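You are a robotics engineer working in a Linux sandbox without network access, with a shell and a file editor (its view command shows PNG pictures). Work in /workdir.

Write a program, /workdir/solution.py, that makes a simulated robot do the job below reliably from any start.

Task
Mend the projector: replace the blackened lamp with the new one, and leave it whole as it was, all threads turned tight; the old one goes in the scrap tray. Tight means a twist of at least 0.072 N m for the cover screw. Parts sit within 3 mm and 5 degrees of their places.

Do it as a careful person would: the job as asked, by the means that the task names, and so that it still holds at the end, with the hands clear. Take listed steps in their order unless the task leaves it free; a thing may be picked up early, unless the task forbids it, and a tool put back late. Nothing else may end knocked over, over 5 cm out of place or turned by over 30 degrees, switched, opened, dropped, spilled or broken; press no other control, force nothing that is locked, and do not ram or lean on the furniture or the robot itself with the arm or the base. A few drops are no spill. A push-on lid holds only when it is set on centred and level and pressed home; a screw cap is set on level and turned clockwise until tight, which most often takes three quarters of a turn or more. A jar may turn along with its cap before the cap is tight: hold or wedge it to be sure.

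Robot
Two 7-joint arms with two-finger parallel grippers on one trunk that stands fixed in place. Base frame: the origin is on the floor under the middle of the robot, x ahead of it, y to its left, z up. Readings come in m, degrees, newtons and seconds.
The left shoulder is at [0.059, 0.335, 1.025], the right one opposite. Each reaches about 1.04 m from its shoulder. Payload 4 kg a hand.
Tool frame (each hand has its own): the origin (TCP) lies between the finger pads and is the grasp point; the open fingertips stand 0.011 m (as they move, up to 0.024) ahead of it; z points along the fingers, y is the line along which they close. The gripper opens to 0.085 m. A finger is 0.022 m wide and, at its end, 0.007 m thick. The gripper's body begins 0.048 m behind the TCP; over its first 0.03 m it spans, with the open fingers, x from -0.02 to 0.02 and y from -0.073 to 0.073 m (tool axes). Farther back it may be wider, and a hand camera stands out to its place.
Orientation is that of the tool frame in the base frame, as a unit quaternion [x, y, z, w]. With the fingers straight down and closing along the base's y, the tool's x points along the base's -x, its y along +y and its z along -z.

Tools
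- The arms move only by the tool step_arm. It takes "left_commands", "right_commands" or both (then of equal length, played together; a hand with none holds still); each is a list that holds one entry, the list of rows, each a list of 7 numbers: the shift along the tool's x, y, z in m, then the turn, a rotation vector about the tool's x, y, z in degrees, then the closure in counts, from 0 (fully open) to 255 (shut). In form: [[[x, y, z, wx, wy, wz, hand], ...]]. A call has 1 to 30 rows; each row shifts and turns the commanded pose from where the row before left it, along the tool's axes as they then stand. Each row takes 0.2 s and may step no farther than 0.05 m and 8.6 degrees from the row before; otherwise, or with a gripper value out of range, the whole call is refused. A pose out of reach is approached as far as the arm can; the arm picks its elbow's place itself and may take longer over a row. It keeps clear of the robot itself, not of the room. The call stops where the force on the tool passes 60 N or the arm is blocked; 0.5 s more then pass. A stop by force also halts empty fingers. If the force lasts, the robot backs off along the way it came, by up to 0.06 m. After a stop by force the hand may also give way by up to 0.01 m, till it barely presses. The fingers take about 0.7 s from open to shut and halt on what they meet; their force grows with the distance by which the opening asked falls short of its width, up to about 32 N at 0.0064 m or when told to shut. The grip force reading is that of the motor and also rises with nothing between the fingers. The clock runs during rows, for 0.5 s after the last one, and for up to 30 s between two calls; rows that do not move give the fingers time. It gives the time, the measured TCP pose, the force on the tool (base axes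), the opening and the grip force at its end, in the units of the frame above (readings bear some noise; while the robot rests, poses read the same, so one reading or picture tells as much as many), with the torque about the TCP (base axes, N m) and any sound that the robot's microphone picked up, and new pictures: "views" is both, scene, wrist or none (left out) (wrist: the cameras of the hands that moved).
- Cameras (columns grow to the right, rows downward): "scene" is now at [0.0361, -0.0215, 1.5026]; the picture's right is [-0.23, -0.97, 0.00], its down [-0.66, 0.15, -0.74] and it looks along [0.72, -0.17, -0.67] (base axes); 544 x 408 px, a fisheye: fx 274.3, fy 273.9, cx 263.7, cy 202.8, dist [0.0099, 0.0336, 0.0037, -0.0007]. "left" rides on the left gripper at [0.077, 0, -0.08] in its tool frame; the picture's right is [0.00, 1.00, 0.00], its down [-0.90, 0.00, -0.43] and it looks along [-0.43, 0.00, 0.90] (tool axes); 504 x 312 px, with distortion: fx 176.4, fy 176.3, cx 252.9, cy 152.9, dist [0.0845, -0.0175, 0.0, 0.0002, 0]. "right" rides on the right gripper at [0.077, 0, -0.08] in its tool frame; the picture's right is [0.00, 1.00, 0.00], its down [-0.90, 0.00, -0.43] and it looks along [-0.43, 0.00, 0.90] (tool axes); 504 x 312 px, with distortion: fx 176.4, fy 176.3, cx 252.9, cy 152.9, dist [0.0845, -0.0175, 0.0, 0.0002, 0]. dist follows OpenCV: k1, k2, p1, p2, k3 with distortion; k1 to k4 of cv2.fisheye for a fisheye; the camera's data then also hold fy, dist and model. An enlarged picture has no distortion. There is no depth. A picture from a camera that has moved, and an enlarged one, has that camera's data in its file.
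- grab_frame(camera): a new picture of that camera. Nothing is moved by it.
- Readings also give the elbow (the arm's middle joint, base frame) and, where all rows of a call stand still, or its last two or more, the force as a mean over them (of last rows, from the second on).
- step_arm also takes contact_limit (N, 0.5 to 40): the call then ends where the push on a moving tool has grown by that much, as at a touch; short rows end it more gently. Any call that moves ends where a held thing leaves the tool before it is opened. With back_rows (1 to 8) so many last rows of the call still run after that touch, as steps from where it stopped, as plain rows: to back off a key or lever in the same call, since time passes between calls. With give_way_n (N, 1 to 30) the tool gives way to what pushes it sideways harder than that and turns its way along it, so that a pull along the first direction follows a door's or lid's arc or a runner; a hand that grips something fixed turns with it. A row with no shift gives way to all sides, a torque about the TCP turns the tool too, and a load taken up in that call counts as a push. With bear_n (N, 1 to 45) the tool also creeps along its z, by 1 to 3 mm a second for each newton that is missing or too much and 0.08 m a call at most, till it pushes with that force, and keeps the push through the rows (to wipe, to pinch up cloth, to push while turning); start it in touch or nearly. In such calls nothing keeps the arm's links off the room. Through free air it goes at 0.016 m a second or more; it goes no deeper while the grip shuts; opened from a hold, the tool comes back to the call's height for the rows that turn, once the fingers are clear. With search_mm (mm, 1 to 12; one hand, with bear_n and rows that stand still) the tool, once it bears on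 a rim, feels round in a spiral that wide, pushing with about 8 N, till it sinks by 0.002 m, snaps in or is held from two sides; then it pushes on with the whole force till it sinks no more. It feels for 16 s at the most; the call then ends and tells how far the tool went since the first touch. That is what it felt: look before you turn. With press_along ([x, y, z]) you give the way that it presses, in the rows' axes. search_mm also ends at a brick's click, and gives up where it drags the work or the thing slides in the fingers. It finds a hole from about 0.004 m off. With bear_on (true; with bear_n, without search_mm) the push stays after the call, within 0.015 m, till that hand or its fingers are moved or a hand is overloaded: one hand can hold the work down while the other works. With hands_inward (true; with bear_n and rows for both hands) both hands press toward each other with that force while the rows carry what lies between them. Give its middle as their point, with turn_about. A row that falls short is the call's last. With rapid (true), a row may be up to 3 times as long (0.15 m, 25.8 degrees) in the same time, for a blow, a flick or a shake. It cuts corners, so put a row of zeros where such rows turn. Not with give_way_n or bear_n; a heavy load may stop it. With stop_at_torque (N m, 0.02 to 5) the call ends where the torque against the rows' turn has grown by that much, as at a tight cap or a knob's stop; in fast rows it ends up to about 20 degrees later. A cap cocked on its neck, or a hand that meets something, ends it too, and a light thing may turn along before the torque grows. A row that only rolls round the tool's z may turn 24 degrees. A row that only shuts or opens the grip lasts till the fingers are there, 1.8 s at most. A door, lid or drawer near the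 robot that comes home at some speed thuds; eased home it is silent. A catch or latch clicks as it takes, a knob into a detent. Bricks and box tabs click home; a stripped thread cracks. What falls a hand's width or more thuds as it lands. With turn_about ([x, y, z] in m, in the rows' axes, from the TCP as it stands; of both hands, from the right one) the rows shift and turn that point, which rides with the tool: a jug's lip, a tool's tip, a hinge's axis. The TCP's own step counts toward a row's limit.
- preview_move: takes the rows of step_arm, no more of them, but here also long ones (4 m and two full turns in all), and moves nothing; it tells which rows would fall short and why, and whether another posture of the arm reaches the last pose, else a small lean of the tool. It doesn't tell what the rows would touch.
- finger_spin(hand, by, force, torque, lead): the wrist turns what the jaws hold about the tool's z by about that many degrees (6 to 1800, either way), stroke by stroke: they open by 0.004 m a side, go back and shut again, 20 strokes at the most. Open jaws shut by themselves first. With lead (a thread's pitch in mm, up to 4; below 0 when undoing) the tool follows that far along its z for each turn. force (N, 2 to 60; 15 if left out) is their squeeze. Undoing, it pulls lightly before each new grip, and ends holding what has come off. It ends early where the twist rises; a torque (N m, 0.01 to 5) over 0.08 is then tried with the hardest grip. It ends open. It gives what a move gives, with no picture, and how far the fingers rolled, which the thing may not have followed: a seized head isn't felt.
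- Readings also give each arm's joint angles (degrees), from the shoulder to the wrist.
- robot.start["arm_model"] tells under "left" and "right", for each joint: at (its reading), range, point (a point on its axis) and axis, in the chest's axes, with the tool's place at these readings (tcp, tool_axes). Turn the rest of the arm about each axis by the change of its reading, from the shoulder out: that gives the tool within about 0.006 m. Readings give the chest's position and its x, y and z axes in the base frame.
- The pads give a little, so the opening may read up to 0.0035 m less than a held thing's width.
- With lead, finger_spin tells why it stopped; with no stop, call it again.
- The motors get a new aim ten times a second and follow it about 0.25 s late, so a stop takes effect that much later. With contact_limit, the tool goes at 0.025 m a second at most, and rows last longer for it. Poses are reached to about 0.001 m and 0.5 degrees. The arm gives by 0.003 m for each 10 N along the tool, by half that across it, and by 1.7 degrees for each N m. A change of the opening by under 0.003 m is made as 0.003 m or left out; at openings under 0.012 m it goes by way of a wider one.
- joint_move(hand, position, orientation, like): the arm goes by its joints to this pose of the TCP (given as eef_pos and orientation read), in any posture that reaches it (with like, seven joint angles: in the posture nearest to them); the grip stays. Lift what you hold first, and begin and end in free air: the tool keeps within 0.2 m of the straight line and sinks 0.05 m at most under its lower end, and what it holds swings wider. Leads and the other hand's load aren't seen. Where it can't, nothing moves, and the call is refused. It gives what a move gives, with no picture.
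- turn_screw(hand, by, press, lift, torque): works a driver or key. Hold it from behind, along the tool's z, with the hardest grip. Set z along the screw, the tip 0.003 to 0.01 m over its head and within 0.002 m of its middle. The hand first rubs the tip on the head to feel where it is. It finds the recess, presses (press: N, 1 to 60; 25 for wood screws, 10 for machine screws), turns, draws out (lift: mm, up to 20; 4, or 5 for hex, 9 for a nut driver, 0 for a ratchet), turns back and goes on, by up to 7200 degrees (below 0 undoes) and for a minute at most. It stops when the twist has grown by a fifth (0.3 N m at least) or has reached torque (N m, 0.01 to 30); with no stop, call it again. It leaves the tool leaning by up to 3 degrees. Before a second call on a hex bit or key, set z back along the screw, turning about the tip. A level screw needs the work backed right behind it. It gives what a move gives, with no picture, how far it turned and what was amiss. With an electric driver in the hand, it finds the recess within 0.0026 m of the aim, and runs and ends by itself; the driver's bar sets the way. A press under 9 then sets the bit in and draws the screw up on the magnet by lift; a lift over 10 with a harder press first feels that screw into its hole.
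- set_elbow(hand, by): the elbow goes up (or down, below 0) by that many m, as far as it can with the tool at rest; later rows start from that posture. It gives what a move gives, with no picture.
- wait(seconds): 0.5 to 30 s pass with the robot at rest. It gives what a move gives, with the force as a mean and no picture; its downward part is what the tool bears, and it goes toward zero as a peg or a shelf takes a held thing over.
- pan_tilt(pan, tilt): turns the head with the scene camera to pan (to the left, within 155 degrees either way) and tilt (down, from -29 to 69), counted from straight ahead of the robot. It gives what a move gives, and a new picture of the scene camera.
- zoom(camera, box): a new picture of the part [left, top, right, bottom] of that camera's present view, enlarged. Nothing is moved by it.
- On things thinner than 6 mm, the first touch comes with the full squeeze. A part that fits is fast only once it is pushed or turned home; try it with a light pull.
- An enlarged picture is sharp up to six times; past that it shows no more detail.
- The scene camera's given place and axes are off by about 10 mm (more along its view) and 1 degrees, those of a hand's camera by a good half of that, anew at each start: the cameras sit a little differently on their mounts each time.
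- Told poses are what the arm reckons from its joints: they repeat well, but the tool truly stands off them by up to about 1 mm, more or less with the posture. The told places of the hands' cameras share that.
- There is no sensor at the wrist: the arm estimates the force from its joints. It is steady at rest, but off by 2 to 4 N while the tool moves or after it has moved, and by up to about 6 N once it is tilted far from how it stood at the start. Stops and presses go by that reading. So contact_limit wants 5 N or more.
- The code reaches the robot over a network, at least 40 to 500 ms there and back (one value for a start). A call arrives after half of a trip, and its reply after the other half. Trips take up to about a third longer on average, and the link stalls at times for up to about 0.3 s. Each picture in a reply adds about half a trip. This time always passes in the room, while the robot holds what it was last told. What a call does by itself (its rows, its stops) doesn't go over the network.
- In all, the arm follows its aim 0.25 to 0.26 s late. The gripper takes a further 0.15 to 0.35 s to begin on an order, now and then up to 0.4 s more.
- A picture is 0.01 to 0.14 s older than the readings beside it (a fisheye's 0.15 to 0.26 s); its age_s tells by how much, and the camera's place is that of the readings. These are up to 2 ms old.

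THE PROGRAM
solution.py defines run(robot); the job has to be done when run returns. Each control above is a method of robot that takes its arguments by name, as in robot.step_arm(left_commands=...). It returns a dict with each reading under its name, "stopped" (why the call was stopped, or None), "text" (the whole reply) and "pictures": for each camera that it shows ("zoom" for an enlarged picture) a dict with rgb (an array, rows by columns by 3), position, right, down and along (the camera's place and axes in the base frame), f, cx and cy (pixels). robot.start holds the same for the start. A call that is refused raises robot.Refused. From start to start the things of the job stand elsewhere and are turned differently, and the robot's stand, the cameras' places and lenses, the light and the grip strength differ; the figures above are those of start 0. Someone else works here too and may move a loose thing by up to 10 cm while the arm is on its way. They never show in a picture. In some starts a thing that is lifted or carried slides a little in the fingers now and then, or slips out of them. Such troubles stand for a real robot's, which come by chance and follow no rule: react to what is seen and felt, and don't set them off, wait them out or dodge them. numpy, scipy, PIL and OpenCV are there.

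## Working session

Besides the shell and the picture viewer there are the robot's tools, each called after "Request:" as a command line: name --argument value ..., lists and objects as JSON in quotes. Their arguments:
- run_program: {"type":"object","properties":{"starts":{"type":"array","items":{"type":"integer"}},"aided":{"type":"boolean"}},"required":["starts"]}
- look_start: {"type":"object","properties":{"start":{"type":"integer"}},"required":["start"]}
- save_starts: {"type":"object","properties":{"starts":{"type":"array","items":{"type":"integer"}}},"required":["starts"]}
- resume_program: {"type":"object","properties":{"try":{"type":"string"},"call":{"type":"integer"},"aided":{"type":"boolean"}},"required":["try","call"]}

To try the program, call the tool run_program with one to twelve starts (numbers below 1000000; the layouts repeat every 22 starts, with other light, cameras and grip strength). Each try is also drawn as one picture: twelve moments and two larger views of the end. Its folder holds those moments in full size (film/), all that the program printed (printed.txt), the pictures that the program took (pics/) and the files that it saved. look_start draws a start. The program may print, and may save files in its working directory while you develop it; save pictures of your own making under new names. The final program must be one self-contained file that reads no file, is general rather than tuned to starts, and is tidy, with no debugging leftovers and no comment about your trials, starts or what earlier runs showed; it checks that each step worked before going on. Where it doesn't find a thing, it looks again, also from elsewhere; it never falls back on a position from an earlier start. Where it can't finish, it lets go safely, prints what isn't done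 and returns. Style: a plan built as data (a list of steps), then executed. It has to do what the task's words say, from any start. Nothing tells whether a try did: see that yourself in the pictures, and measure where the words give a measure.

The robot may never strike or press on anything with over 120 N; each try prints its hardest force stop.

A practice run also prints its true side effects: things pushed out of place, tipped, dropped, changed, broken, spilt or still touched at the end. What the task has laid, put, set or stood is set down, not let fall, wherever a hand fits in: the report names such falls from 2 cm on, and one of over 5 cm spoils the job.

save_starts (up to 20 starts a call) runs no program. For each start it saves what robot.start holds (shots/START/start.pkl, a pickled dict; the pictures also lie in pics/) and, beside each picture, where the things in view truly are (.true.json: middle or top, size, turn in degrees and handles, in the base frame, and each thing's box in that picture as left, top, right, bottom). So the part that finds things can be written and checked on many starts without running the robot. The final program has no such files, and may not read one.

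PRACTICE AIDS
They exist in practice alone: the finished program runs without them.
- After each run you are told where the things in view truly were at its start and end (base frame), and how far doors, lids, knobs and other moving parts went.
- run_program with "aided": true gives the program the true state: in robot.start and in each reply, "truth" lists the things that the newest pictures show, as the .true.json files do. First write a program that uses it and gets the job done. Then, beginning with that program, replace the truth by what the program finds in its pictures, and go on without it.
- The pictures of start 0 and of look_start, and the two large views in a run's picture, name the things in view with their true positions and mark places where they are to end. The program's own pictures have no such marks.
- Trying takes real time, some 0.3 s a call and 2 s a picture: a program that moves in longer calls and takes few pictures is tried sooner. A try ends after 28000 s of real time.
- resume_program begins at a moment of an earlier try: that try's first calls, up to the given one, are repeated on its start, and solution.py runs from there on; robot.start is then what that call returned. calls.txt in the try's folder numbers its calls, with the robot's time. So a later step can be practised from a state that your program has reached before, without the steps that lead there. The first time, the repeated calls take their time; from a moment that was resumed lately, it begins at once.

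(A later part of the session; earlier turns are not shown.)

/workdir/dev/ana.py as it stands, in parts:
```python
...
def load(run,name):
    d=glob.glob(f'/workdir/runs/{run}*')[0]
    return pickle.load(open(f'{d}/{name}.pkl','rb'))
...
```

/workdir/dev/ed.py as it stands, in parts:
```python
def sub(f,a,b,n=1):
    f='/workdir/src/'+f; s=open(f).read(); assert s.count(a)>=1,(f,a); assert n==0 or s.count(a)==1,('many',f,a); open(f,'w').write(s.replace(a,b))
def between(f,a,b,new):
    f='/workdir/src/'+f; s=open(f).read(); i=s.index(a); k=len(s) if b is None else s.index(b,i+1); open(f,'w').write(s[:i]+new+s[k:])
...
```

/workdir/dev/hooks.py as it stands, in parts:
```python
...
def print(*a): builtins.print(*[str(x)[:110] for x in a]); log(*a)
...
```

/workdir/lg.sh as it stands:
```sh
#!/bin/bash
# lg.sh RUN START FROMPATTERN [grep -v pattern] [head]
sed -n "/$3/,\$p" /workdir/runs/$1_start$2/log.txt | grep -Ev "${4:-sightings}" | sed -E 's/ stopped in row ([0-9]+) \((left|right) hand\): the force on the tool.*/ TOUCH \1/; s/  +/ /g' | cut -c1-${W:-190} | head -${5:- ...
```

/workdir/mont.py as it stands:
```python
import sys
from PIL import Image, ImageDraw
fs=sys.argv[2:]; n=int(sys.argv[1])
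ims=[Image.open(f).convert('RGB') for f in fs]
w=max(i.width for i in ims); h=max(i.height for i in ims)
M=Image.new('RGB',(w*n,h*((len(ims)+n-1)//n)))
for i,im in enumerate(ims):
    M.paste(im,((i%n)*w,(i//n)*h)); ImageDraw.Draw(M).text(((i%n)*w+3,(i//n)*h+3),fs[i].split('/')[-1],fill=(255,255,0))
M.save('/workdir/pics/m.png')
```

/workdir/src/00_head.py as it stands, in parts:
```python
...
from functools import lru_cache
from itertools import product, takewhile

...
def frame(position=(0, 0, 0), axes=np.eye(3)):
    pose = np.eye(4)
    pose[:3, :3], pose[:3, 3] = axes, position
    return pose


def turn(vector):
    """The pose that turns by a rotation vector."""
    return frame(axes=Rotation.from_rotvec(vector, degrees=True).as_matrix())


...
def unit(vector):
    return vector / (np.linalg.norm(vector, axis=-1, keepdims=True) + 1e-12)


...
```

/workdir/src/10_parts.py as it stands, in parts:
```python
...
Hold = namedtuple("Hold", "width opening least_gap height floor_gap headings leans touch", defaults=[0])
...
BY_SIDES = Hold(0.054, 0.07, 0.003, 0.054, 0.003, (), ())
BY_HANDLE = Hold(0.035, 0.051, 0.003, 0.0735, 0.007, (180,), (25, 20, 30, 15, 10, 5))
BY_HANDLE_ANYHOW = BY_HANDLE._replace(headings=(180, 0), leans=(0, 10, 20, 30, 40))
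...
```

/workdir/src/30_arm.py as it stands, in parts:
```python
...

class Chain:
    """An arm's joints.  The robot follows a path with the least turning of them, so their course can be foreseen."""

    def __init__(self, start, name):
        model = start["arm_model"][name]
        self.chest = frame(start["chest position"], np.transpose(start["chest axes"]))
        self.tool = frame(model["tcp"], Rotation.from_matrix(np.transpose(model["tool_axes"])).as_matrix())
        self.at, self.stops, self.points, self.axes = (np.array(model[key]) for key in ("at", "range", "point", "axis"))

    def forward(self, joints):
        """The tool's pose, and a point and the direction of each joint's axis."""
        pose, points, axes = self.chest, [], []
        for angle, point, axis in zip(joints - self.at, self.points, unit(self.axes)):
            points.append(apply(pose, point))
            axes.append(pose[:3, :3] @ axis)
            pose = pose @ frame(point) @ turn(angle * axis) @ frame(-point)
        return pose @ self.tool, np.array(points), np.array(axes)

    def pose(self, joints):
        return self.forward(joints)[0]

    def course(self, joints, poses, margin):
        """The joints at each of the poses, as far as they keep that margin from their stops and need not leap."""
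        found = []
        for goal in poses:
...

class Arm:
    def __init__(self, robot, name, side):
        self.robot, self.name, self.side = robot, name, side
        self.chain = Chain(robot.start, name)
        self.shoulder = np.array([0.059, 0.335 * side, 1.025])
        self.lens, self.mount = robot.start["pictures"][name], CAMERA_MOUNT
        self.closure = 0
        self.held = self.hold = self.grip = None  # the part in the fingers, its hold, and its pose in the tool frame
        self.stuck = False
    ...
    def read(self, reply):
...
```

```bash
cd /workdir && ls runs | tail -5; W=330 ./lg.sh 067 0 'swivel' ' right [0-9]+ \{|sightings' 50; cat dev/tour.py | head -40
```

```text
063_start9
064_start0
065_start0
066_start0
067_start0
 140 c88 swivel (array([ 0.6141, -0.1533, 0.7436]), 285, 0) cost 1.7 by -79 0.6s
 166 c101 grip screwdriver v003 sc 0.85 moved [-2.1 -0.8 -4.1] turn [ 0.4 1.1 -0.3] w 0.0336 new err [-2.2 5.6 0. ] yaw 105.0/-68.0 tilt 1.3/79
 166 c101 after swivel angle -8.6 tip [-0.0176 0.0027 0.0851] handle [-0.0061 0.0002 0.009 ] w 0.0336 {'name': 'stubby screwdriver', 'centre': [0.616, -0.155, 0.826], 'size': [0.095, 0.036, 0.033], 'yaw': -68.0, 'tilt': 79, 'foot_top_z': [0.776, 0.877], 'handles': [[0.614, -0.15, 0.852]]}
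 174 c105 examine right projector v004 score 0.99 [ 0.6452 -0.0035 0.8066] d 0.28 err [-1. 0.5 -0.6] yaw -82.1/-82.0 tilt 0.0/0
 174 c106 grip screwdriver v005 sc 0.78 moved [ 0.3 -0.5 -0.3] turn [0.2 0. 0.4] w 0.0336 new err [-4.6 -2.5 -1.1] yaw -153.9/31.0 tilt 0.1/81
 174 c107 slots v006 score 0.81 bearing 7.6 [-0.2 0.4] [(-82.0, 0, 0.887, [1.0, -0.4])]
 207 c125 RES 0 1 (0, 0) turned 6 -42: -0.0,-0.3 z1.1 T-0.17 F0,4,1 | -42: 0.0,-0.3 z1.1 T-0.17 F-0,2,5 | -27: 0.0,-0.9 z1.0 T0.07 F-0,0,7 | -12: 0.8,-1.1 z0.5 T0.09 F-1,0,6 | 3: 1.5,-1.7 z0.3 T-0.05 F-0,-1,7 | 18: 2.0,-2.4 z0.6 T-0.01 F4,-2,8 | 34: 3.2,-2.9 z0.8 T-0.08 F6,-3,5 | -41: -7.5,8.5 z-3.4 T0.04 F0,3,5 | -27: -0.4,2.3 
 209 c127 examine right projector v007 score 0.99 [ 0.6451 -0.0032 0.807 ] d 0.28 err [-1.1 0.7 -0.2] yaw -82.1/-82.0 tilt 0.0/0
 209 c128 grip screwdriver v008 sc 0.84 moved [ 1.4 -0.3 -0.3] turn [0. 0.8 0.7] w 0.0336 new err [-4.9 -1.4 -0.6] yaw -148.3/33.0 tilt 0.9/80
 209 c129 slots v009 score 0.81 bearing 7.7 [ 0.1 -0.5] [(-82.0, 0, 0.887, [0.8, -0.8])]
 240 c145 RES 1 1 (0, 0) turned 2 -35: -0.2,-0.1 z0.9 T-0.01 F-0,2,1 | -35: -0.3,-0.2 z0.9 T0.00 F-1,2,5 | -20: 0.4,0.1 z0.8 T-0.01 F-3,1,7 | -5: 0.4,-0.4 z0.4 T0.00 F-1,-1,5 | 10: 0.9,-1.2 z0.5 T0.04 F-1,-2,7 | 25: 1.4,-1.8 z0.6 T0.01 F1,-2,6 | 40: 1.7,-2.5 z0.6 T-0.05 F2,-4,6 | -35: 2.3,-1.6 z0.4 T0.04 F4,-4,7 | -20: -0.7,2.0 
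 243 c148 examine right projector v010 score 0.98 [ 0.6451 -0.0036 0.8067] d 0.28 err [-1. 0.3 -0.5] yaw -82.1/-82.0 tilt 0.0/0
 243 c149 grip screwdriver v011 sc 0.75 moved [-3.3 -0.3 -0.8] turn [ 0.1 -2.5 1. ] w 0.034 new err [-5.1 -1.2 -0.1] yaw -155.5/16.0 tilt 2.4/83
 243 c150 slots v012 score 0.81 bearing 13.9 [-0.1 0.4] [(-76.0, 0, 0.887, [1.0, 0.7])]
 273 c165 RES 0 1 (1, 0) turned 2 42: 0.2,-0.1 z1.1 T-0.08 F-0,3,1 | 42: 0.2,-0.2 z1.1 T-0.08 F-1,3,5 | -33: 0.2,-0.3 z1.1 T-0.02 F-2,1,6 | -18: 0.3,-0.1 z1.3 T-0.01 F-2,1,7 | -2: 0.7,-0.8 z1.2 T0.01 F-2,2,9 | 12: 0.7,-0.4 z1.2 T0.00 F-2,2,8 | 27: 0.2,-0.2 z0.9 T0.04 F-2,0,6 | 42: 0.6,-0.9 z0.7 T-0.03 F1,2,8 | -33: 1.4,-1.2 z0.8
 275 c167 examine right projector v013 score 0.99 [ 0.6452 -0.0033 0.8066] d 0.28 err [-1. 0.6 -0.6] yaw -82.1/-82.0 tilt 0.0/0
 275 c168 grip screwdriver v014 sc 0.75 moved [-0.6 -0.1 -0.1] turn [ 0. -0.4 0.1] w 0.034 new err [-4.8 -1.7 -0.8] yaw -149.0/25.0 tilt 0.2/80
 275 c169 slots v015 score 0.81 bearing 9.4 [ 0. -0.5] [(-80.0, 0, 0.887, [0.7, -0.8])]
 307 c187 RES 1 1 (-1, 0) turned -1 -37: 0.6,-0.2 z1.3 T-0.14 F-0,3,2 | -37: 0.4,-0.2 z1.3 T-0.13 F0,2,5 | -22: -0.2,-0.7 z1.0 T0.00 F-2,2,7 | -7: 0.2,-0.7 z1.0 T0.16 F-0,0,7 | 8: -0.1,-0.4 z1.1 T0.02 F-2,2,6 | 23: -2.1,-0.1 z-0.9 T0.02 F-4,-0,6 | 38: -0.1,-0.1 z-1.1 T0.07 F-2,0,5 | -37: 0.5,0.4 z-1.0 T0.02 F-2,-1,7 | -22: 0.8,0
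 310 c190 examine right projector v016 score 0.99 [ 0.6454 -0.0035 0.8069] d 0.28 err [-0.7 0.4 -0.3] yaw -82.1/-82.0 tilt 0.0/0
 310 c191 grip screwdriver v017 sc 0.71 moved [-1. -0.1 -0.8] turn [ 0. -1.1 0.2] w 0.034 new err [-3.4 -0.6 -0. ] yaw -155.7/21.0 tilt 1.2/83
 310 c192 slots v018 score 0.82 bearing 15.1 [-0.1 0.4] [(-74.0, 0, 0.887, [0.7, 0.6])]
 344 c210 RES 0 -1 (0, 1) turned -45 -19: 0.0,-1.1 z-0.3 T0.04 F0,4,0 | -19: 0.2,-1.8 z-0.7 T0.01 F-1,2,5 | -34: 0.4,-1.1 z-0.8 T0.05 F-1,-1,6 | 41: 1.0,-0.5 z-0.7 T0.02 F-1,-1,7 | 26: 1.0,-0.8 z-0.6 T0.05 F2,-2,7 | 11: 1.0,-0.6 z-0.8 T-0.17 F1,-2,8 | -4: 0.8,-0.5 z-1.8 T-0.03 F3,-2,6 | -19: 0.6,-0.8 z-1.9 T-0.01 F4,-2,7 | -34: 
 346 c212 examine right projector v019 score 0.99 [ 0.6444 -0.0035 0.807 ] d 0.28 err [-1.5 0.5 -0.2] yaw -82.4/-82.0 tilt 0.0/0
 346 c213 grip screwdriver v020 sc 0.77 moved [0.2 0.3 0.3] turn [-0.1 0.5 -0.7] w 0.034 new err [-5.2 -1.4 0.4] yaw -148.3/29.0 tilt 0.6/80
 346 c214 slots v021 score 0.82 bearing 9.4 [ 0.2 -0.8] [(-81.0, 0, 0.887, [1.3, -0.7])]
 380 c232 RES 1 -1 (0, -1) turned -31 -7: -0.1,-0.6 z-0.1 T0.09 F-0,1,1 | -7: -0.1,-0.4 z0.0 T0.09 F-1,-0,5 | -21: -0.2,0.2 z-0.4 T-0.01 F-4,-1,7 | -37: 0.1,-0.2 z-1.4 T-0.11 F-3,1,5 | 39: -0.3,-0.0 z-1.4 T-0.03 F-3,1,7 | 23: -0.0,0.1 z-1.1 T-0.12 F-2,2,8 | 8: 0.0,0.4 z-1.2 T-0.08 F-1,0,6 | -7: -0.0,0.2 z-2.1 T-0.13 F-3,2,6 | -2
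 383 c235 examine right projector v022 score 0.99 [ 0.6445 -0.0038 0.807 ] d 0.28 err [-1.3 0.2 -0.2] yaw -82.4/-82.0 tilt 0.0/0
 383 c236 grip screwdriver v023 sc 0.72 moved [-2.6 0. -0.9] turn [-0. -2.1 0.1] w 0.0336 new err [-4.2 -1.5 0.9] yaw -155.1/25.0 tilt 2.3/83
 383 c237 slots v024 score 0.77 bearing 61.6 [-0.1 0.4] [(-119.0, 0, 0.887, [0.8, 0.0])]
 416 c255 RES 0 1 (2, 0) turned 0 -6: -0.4,0.5 z0.8 T0.06 F-0,2,1 | -6: -0.4,0.5 z0.8 T0.06 F-1,2,4 | 9: -0.1,0.1 z0.8 T-0.11 F-1,3,7 | 25: 0.0,-0.2 z1.0 T0.03 F-2,1,6 | 39: 0.4,-0.5 z1.0 T-0.07 F-2,1,6 | -36: 0.6,-0.1 z0.9 T-0.12 F-1,2,6 | -20: 0.7,0.1 z0.9 T0.02 F-1,1,6 | -6: 0.1,0.0 z1.0 T0.02 F-0,0,7 | 10: 0.2,-0.1 z0.7 T-0.
 418 c257 examine right projector v025 score 0.99 [ 0.6442 -0.0036 0.8069] d 0.28 err [-1.6 0.4 -0.3] yaw -82.4/-82.0 tilt 0.0/0
 418 c258 grip screwdriver v026 sc 0.81 moved [ 0.1 -0.1 -0.1] turn [ 0.1 0.1 -0. ] w 0.0336 new err [-4.4 -1.2 0.3] yaw -148.3/32.0 tilt 0.2/81
 418 c259 slots v027 score 0.81 bearing 67.4 [ 0.1 -0.6] [(-112.0, 0, 0.887, [1.5, -0.6])]
 452 c277 RES 1 1 (-2, 0) turned 115 -5: -0.0,1.6 z-1.8 T-0.01 F-1,4,2 | -5: 0.0,1.6 z-1.8 T-0.05 F-2,3,3 | 10: 0.1,1.1 z-1.8 T-0.16 F-2,3,9 | 26: 0.3,-0.0 z-1.8 T-0.23 F-2,5,6 | 40: 0.3,-0.3 z-1.9 T-0.08 F-1,4,8 | -35: 0.9,-0.8 z-1.9 T-0.10 F-1,4,8 | -20: 1.4,-0.8 z-1.8 T-0.01 F2,4,7 | -5: 1.9,-1.1 z-1.8 T0.04 F3,2,7 | 10: 2.6,
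 455 c280 examine right projector v028 score 0.99 [ 0.6446 -0.004 0.8069] d 0.28 err [-1.2 -0. -0.3] yaw -82.5/-82.0 tilt 0.0/0
 455 c281 grip screwdriver v029 sc 0.79 moved [0.5 0. 0.1] turn [-0. 0.4 0. ] w 0.0336 new err [-4.1 -1.9 0.4] yaw -155.4/25.0 tilt 0.4/81
 455 c282 slots v030 score 0.80 bearing 60.6 [-0.1 0.4] [(-119.0, 0, 0.887, [0.7, 0.2])]
 489 c301 RES 0 -1 (0, 2) turned -1 26: -0.2,0.2 z1.2 T-0.05 F-2,3,1 | 26: -0.1,0.3 z1.2 T-0.06 F-3,2,5 | 10: 0.1,0.5 z1.2 T-0.01 F-2,2,4 | -4: 0.4,1.0 z1.1 T-0.13 F-3,2,6 | -20: 0.1,0.9 z1.0 T0.05 F-1,3,6 | -34: 0.2,0.8 z1.3 T-0.07 F-1,4,8 | 41: -0.5,-2.8 z-1.0 T-0.02 F0,2,6 | 25: -0.7,-2.1 z-0.9 T0.00 F-4,-0,6 | 11: -0.7,-1.2 
 492 c304 examine right projector v031 score 0.99 [ 0.6444 -0.0036 0.8066] d 0.28 err [-1.4 0.3 -0.6] yaw -82.4/-82.0 tilt 0.0/0
 492 c305 grip screwdriver v032 sc 0.80 moved [-0.3 -0.2 -0.4] turn [ 0.1 -0.4 0.1] w 0.0336 new err [-4.4 -1.5 -0. ] yaw -148.9/34.0 tilt 0.3/82
 492 c306 slots v033 score 0.81 bearing 1.8 [ 0.1 -0.7] [(3.0, 0, 0.888, [1.2, -0.6])]
 526 c325 RES 1 -1 (0, -2) turned -116 1: 0.1,0.1 z-1.4 T0.00 F-2,4,1 | 1: 0.1,0.3 z-1.4 T0.00 F-2,4,4 | -14: -0.6,0.0 z-1.5 T-0.09 F-2,1,6 | -29: -0.9,-0.2 z-1.4 T-0.07 F-1,2,5 | -44: -1.2,0.0 z-1.4 T-0.20 F-6,1,5 | 31: -0.8,0.4 z-1.5 T-0.15 F-4,3,5 | 16: -0.0,0.8 z-1.6 T-0.06 F-6,1,4 | 1: 0.3,0.7 z-1.6 T0.05 F-4,3,5 | -14: 0.3
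 530 c328 examine right projector v034 score 0.99 [ 0.6445 -0.0038 0.8067] d 0.28 err [-1.4 0.2 -0.5] yaw -82.4/-82.0 tilt 0.0/0
 530 c329 grip screwdriver v035 sc 0.85 moved [-3.7 -0.2 -1. ] turn [ 0. -2.8 0.5] w 0.0336 new err [-4.6 -1.6 0.1] yaw -155.6/32.0 tilt 3.0/84
 530 c330 slots v036 score 0.77 bearing 58.6 [-0.1 0.4] [(-120.0, 0, 0.887, [0.8, 0.0])]
 564 c348 RES 0 -1 (0, 0) turned 1 27: 0.2,0.4 z1.4 T0.04 F-1,2,1 | 27: 0.2,0.2 z1.4 T-0.01 F-2,2,4 | 12: -0.3,0.1 z1.3 T-0.04 F-2,2,7 | -2: 0.1,0.3 z1.3 T-0.06 F-2,2,7 | -17: -0.2,0.2 z1.3 T-0.02 F-2,2,7 | -33: -0.5,-1.4 z-0.3 T0.21 F-3,-1,5 | 42: -0.4,-1.3 z-0.5 T0.05 F-4,-1,7 | 28: 0.0,-0.8 z-0.6 T0.00 F-6,-1,8 | 13: -0.1,-0.
 567 c351 examine right projector v037 score 0.99 [ 0.6444 -0.0038 0.8071] d 0.28 err [-1.4 0.2 -0.1] yaw -82.4/-82.0 tilt 0.0/0
 567 c352 grip screwdriver v038 sc 0.88 moved [-2.6 -0. -1.3] turn [ 0.1 -2.3 -0.2] w 0.0336 new err [-3.8 -1.7 0.4] yaw -148.8/32.0 tilt 2.3/83
 567 c353 slots v039 score 0.80 bearing 67.5 [ 0.2 -0.7] [(-113.0, 0, 0.887, [1.3, -0.4])]
exec(open('/workdir/dev/off.py').read())
exec(compile(open('/workdir/src/40_bench.py').read(),'b','exec')); exec(compile(open('/workdir/src/50_job.py').read(),'j','exec'))
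class Fake:
    start=pickle.load(open('/workdir/shots/0/start.pkl','rb'))
def load_tour(f):
    T=pickle.load(open(f,'rb'))
    for t in T:
        vs=[]
        for d in t['views']:
            v=View(d['pic'],d['hand'],inverse(d['hand'])@d['camera']); v.raw=d['pic']['rgb']; v.in_the_way=[(fingers(0.085),v.hand)]; vs.append(v)
        t['views']=vs
    truth={}
    for t in T: truth.update(t['truth'])
    return T,truth
def true_proj(truth):
    c=truth['lamp cover'][0]; return frame([*c['centre'][:2],.8072])@turn(c['yaw']*Z)
def load_snap(f):
    import io
    job=Job(Fake); PARTS=['projector','leaflet','tray','driver','new_lamp','old_lamp','shield','cover','pegs']
    class U(pickle.Unpickler):
        def persistent_load(s,n): return Fake if n=='robot' else job.arms[int(n[3])] if n.startswith('arm') else globals()[n] if n.startswith('BY_') else eval('job.'+n,dict(job=job))
    d=U(open(f,'rb')).load(); vars(job).update(d['job']); job.head.mount=d['head']
    for s,v in zip(job.screws,d['screws']): vars(s).update({k:x for k,x in v.items() if k!='hole'})
    for a,v in zip(job.arms,d['arms']): vars(a).update(v)
    for n,v in d['parts'].items(): vars(getattr(job,n)).update(v)
    return job
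```

```bash
cd /workdir && python3 mont.py 3 runs/067_start0/v005_grip.jpg runs/067_start0/v008_grip.jpg runs/067_start0/v006_slots.jpg && python3 -c "
from PIL import Image
im=Image.open('/workdir/runs/067_start0/v008_grip.jpg'); print(im.size); im.resize((im.width*2,im.height*2),Image.LANCZOS).save('/workdir/pics/m2.png')"
```

```text
(504, 313)
```

View /workdir/pics/m2.png

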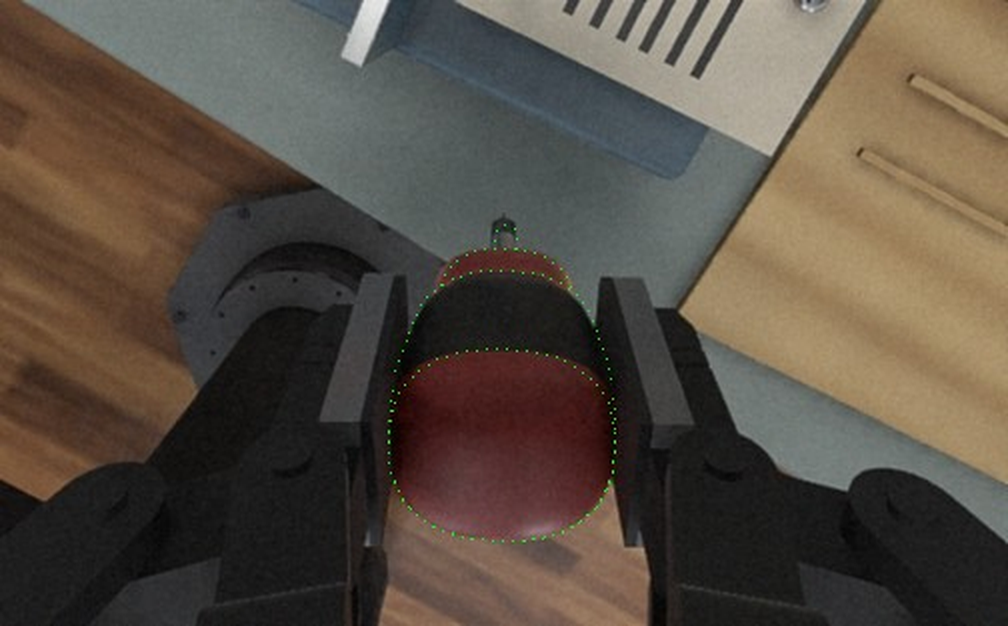

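```bash
cd /workdir && cat dev/off.py | head -20; cat > /tmp/r1.py <<'EOF'
exec(open('/workdir/dev/tour.py').read())
import time
L=pickle.load(open('/workdir/dev/lay.pkl','rb'))
print(type(L), list(L)[:3]); t=L[0]; print(type(t)); print(t if isinstance(t,list) else {k:v for k,v in t.items()})
EOF
python3 /tmp/r1.py | cut -c1-2500
```

```text
import sys,glob,pickle,time
for f in sorted(glob.glob('/workdir/src/[0123]*.py')): exec(compile(open(f).read(),f,'exec'))
from PIL import Image
np.set_printoptions(precision=4,suppress=True,linewidth=160)
def LV(f):
    d=pickle.load(open(f,'rb')); v=View(d['pic'],d['hand'],inverse(d['hand'])@d['camera']); v.raw=d['pic']['rgb']; v.pose=d['pose']; v.truth=d['truth']; v.name=f.split('runs/')[1][:-4]; v.in_the_way=[(fingers(0.085),v.hand)]; return v
def draw(v,shapes,pose,k=1):
    im=cv2.resize(v.raw,None,fx=k,fy=k,interpolation=cv2.INTER_CUBIC)
    for t,_,px,n in outline(v,shapes,pose,5):
        for u in px:
            if abs(u)<3000: cv2.circle(im,(int(round((u.real+.5)*k-.5)),int(round((u.imag+.5)*k-.5))),0 if k==1 else 1,(0,255,0),-1)
    return im
def crop(v,im,pose,mid,r,k):
    c=(v.project(apply(pose,mid))+.5)*k; r=int(r); im=cv2.copyMakeBorder(im,r,r,r,r,cv2.BORDER_CONSTANT); return im[int(c.imag):int(c.imag)+2*r,int(c.real):int(c.real)+2*r]
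def mont(ims,n,name='m'):
    h=max(i.shape[0] for i in ims); w=max(i.shape[1] for i in ims); M=np.zeros((h*((len(ims)+n-1)//n),w*n,3),np.uint8)
    for i,im in enumerate(ims): M[h*(i//n):h*(i//n)+im.shape[0],w*(i%n):w*(i%n)+im.shape[1]]=im
    Image.fromarray(M).save(f'/workdir/pics/{name}.png')
def true_lamp(v,name='lamp'):
    t=v.truth.get(name)
<class 'dict'> [0, 1, 2]
<class 'dict'>
{'projector': {'name': 'projector', 'centre': [0.638, 0.055, 0.81], 'size': [0.239, 0.12, 0.14], 'yaw': -82.0, 'tilt': 0, 'foot_top_z': [0.74, 0.88], 'box': [101, 145, 222, 214]}, 'lamp': {'name': 'lamp', 'centre': [0.787, -0.163, 0.776], 'size': [0.025, 0.025, 0.057], 'yaw': 168.0, 'tilt': 0, 'foot_top_z': [0.748, 0.805], 'box': [81, 226, 101, 239]}, 'lamp cover': {'name': 'lamp cover', 'centre': [0.646, -0.004, 0.843], 'size': [0.1, 0.054, 0.082], 'yaw': -82.0, 'tilt': 0, 'foot_top_z': [0.802, 0.883], 'box': [75, 175, 157, 230]}, 'cover screw': {'name': 'cover screw', 'centre': [0.626, 0.03, 0.882], 'size': [0.009, 0.009, 0.01], 'yaw': -82.0, 'tilt': 0, 'foot_top_z': [0.877, 0.887], 'box': [125, 204, 132, 209]}, 'scrap tray': {'name': 'scrap tray', 'centre': [0.707, 0.282, 0.752], 'size': [0.14, 0.1, 0.025], 'yaw': -72.0, 'tilt': 0, 'foot_top_z': [0.74, 0.765], 'box': [237, 169, 299, 216]}, 'stubby screwdriver': {'name': 'stubby screwdriver', 'centre': [0.673, -0.19, 0.764], 'size': [0.095, 0.036, 0.033], 'yaw': -84.0, 'tilt': 0, 'foot_top_z': [0.748, 0.781], 'handles': [[0.67, -0.164, 0.764]], 'box': [52, 178, 95, 195]}, 'projector board': {'name': 'projector board', 'centre': [0.675, -0.25, 0.75], 'size': [0.27, 0.26, 0.02], 'yaw': -84.0, 'tilt': 0, 'foot_top_z': [0.74, 0.76], 'box': [-16, 126, 109, 230]}, 'projector leaflet': {'name': 'projector leaflet', 'centre': [0.964, -0.013,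 0.873], 'size': [0.42, 0.193, 0.265], 'yaw': -83.0, 'tilt': 0, 'foot_top_z': [0.74, 1.005]}, 'heat shield': {'name': 'heat shield', 'centre': [0.645, -0.004, 0.84], 'size': [0.039, 0.039, 0.066], 'yaw': -136.0, 'tilt': 0, 'foot_top_z': [0.807, 0.873]}, 'blackened lamp': {'name': 'blackened lamp', 'centre': [0.707, 0.283, 0.772], 'size': [0.025, 0.025, 0.057], 'yaw': -73.0, 'tilt': 0, 'foot_top_z': [0.744, 0.801]}}
```

```bash
cd /workdir && rm -rf src_old_067 && cp -r src src_old_067 && cat dev/ed.py && python3 - <<'EOF'
import sys; sys.path.insert(0,'/workdir/dev')
from ed import *
# --- parts
sub(P,"BY_HANDLE = Hold(0.035, 0.051, 0.003, 0.0735,","BY_HANDLE = Hold(0.035, 0.051, 0.003, 0.0775,")
sub(H,"from itertools import product, takewhile","from itertools import product")
# --- arm: the joints' course is no longer needed
between(A,'class Chain:','class Arm:','''class Chain:
    """An arm's joints."""

    def __init__(self, start, name):
        model = start["arm_model"][name]
        self.chest = frame(start["chest position"], np.transpose(start["chest axes"]))
        self.tool = frame(model["tcp"], Rotation.from_matrix(np.transpose(model["tool_axes"])).as_matrix())
        self.at, self.points, self.axes = (np.array(model[key]) for key in ("at", "point", "axis"))

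    def pose(self, joints):
        pose = self.chest
        for angle, point, axis in zip(joints - self.at, self.points, unit(self.axes)):
            pose = pose @ frame(point) @ turn(angle * axis) @ frame(-point)
        return pose @ self.tool


''')
EOF
grep -n "class Arm" -A3 src/30_arm.py | head
```

```text
def sub(f,a,b,n=1):
    f='/workdir/src/'+f; s=open(f).read(); assert s.count(a)>=1,(f,a); assert n==0 or s.count(a)==1,('many',f,a); open(f,'w').write(s.replace(a,b))
def between(f,a,b,new):
    f='/workdir/src/'+f; s=open(f).read(); i=s.index(a); k=len(s) if b is None else s.index(b,i+1); open(f,'w').write(s[:i]+new+s[k:])
H,P,V,A,B,J,L='00_head.py 10_parts.py 20_vision.py 30_arm.py 40_bench.py 50_job.py 60_plan.py'.split()
104:class Arm:
105-    def __init__(self, robot, name, side):
106-        self.robot, self.name, self.side = robot, name, side
107-        self.chain = Chain(robot.start, name)
```

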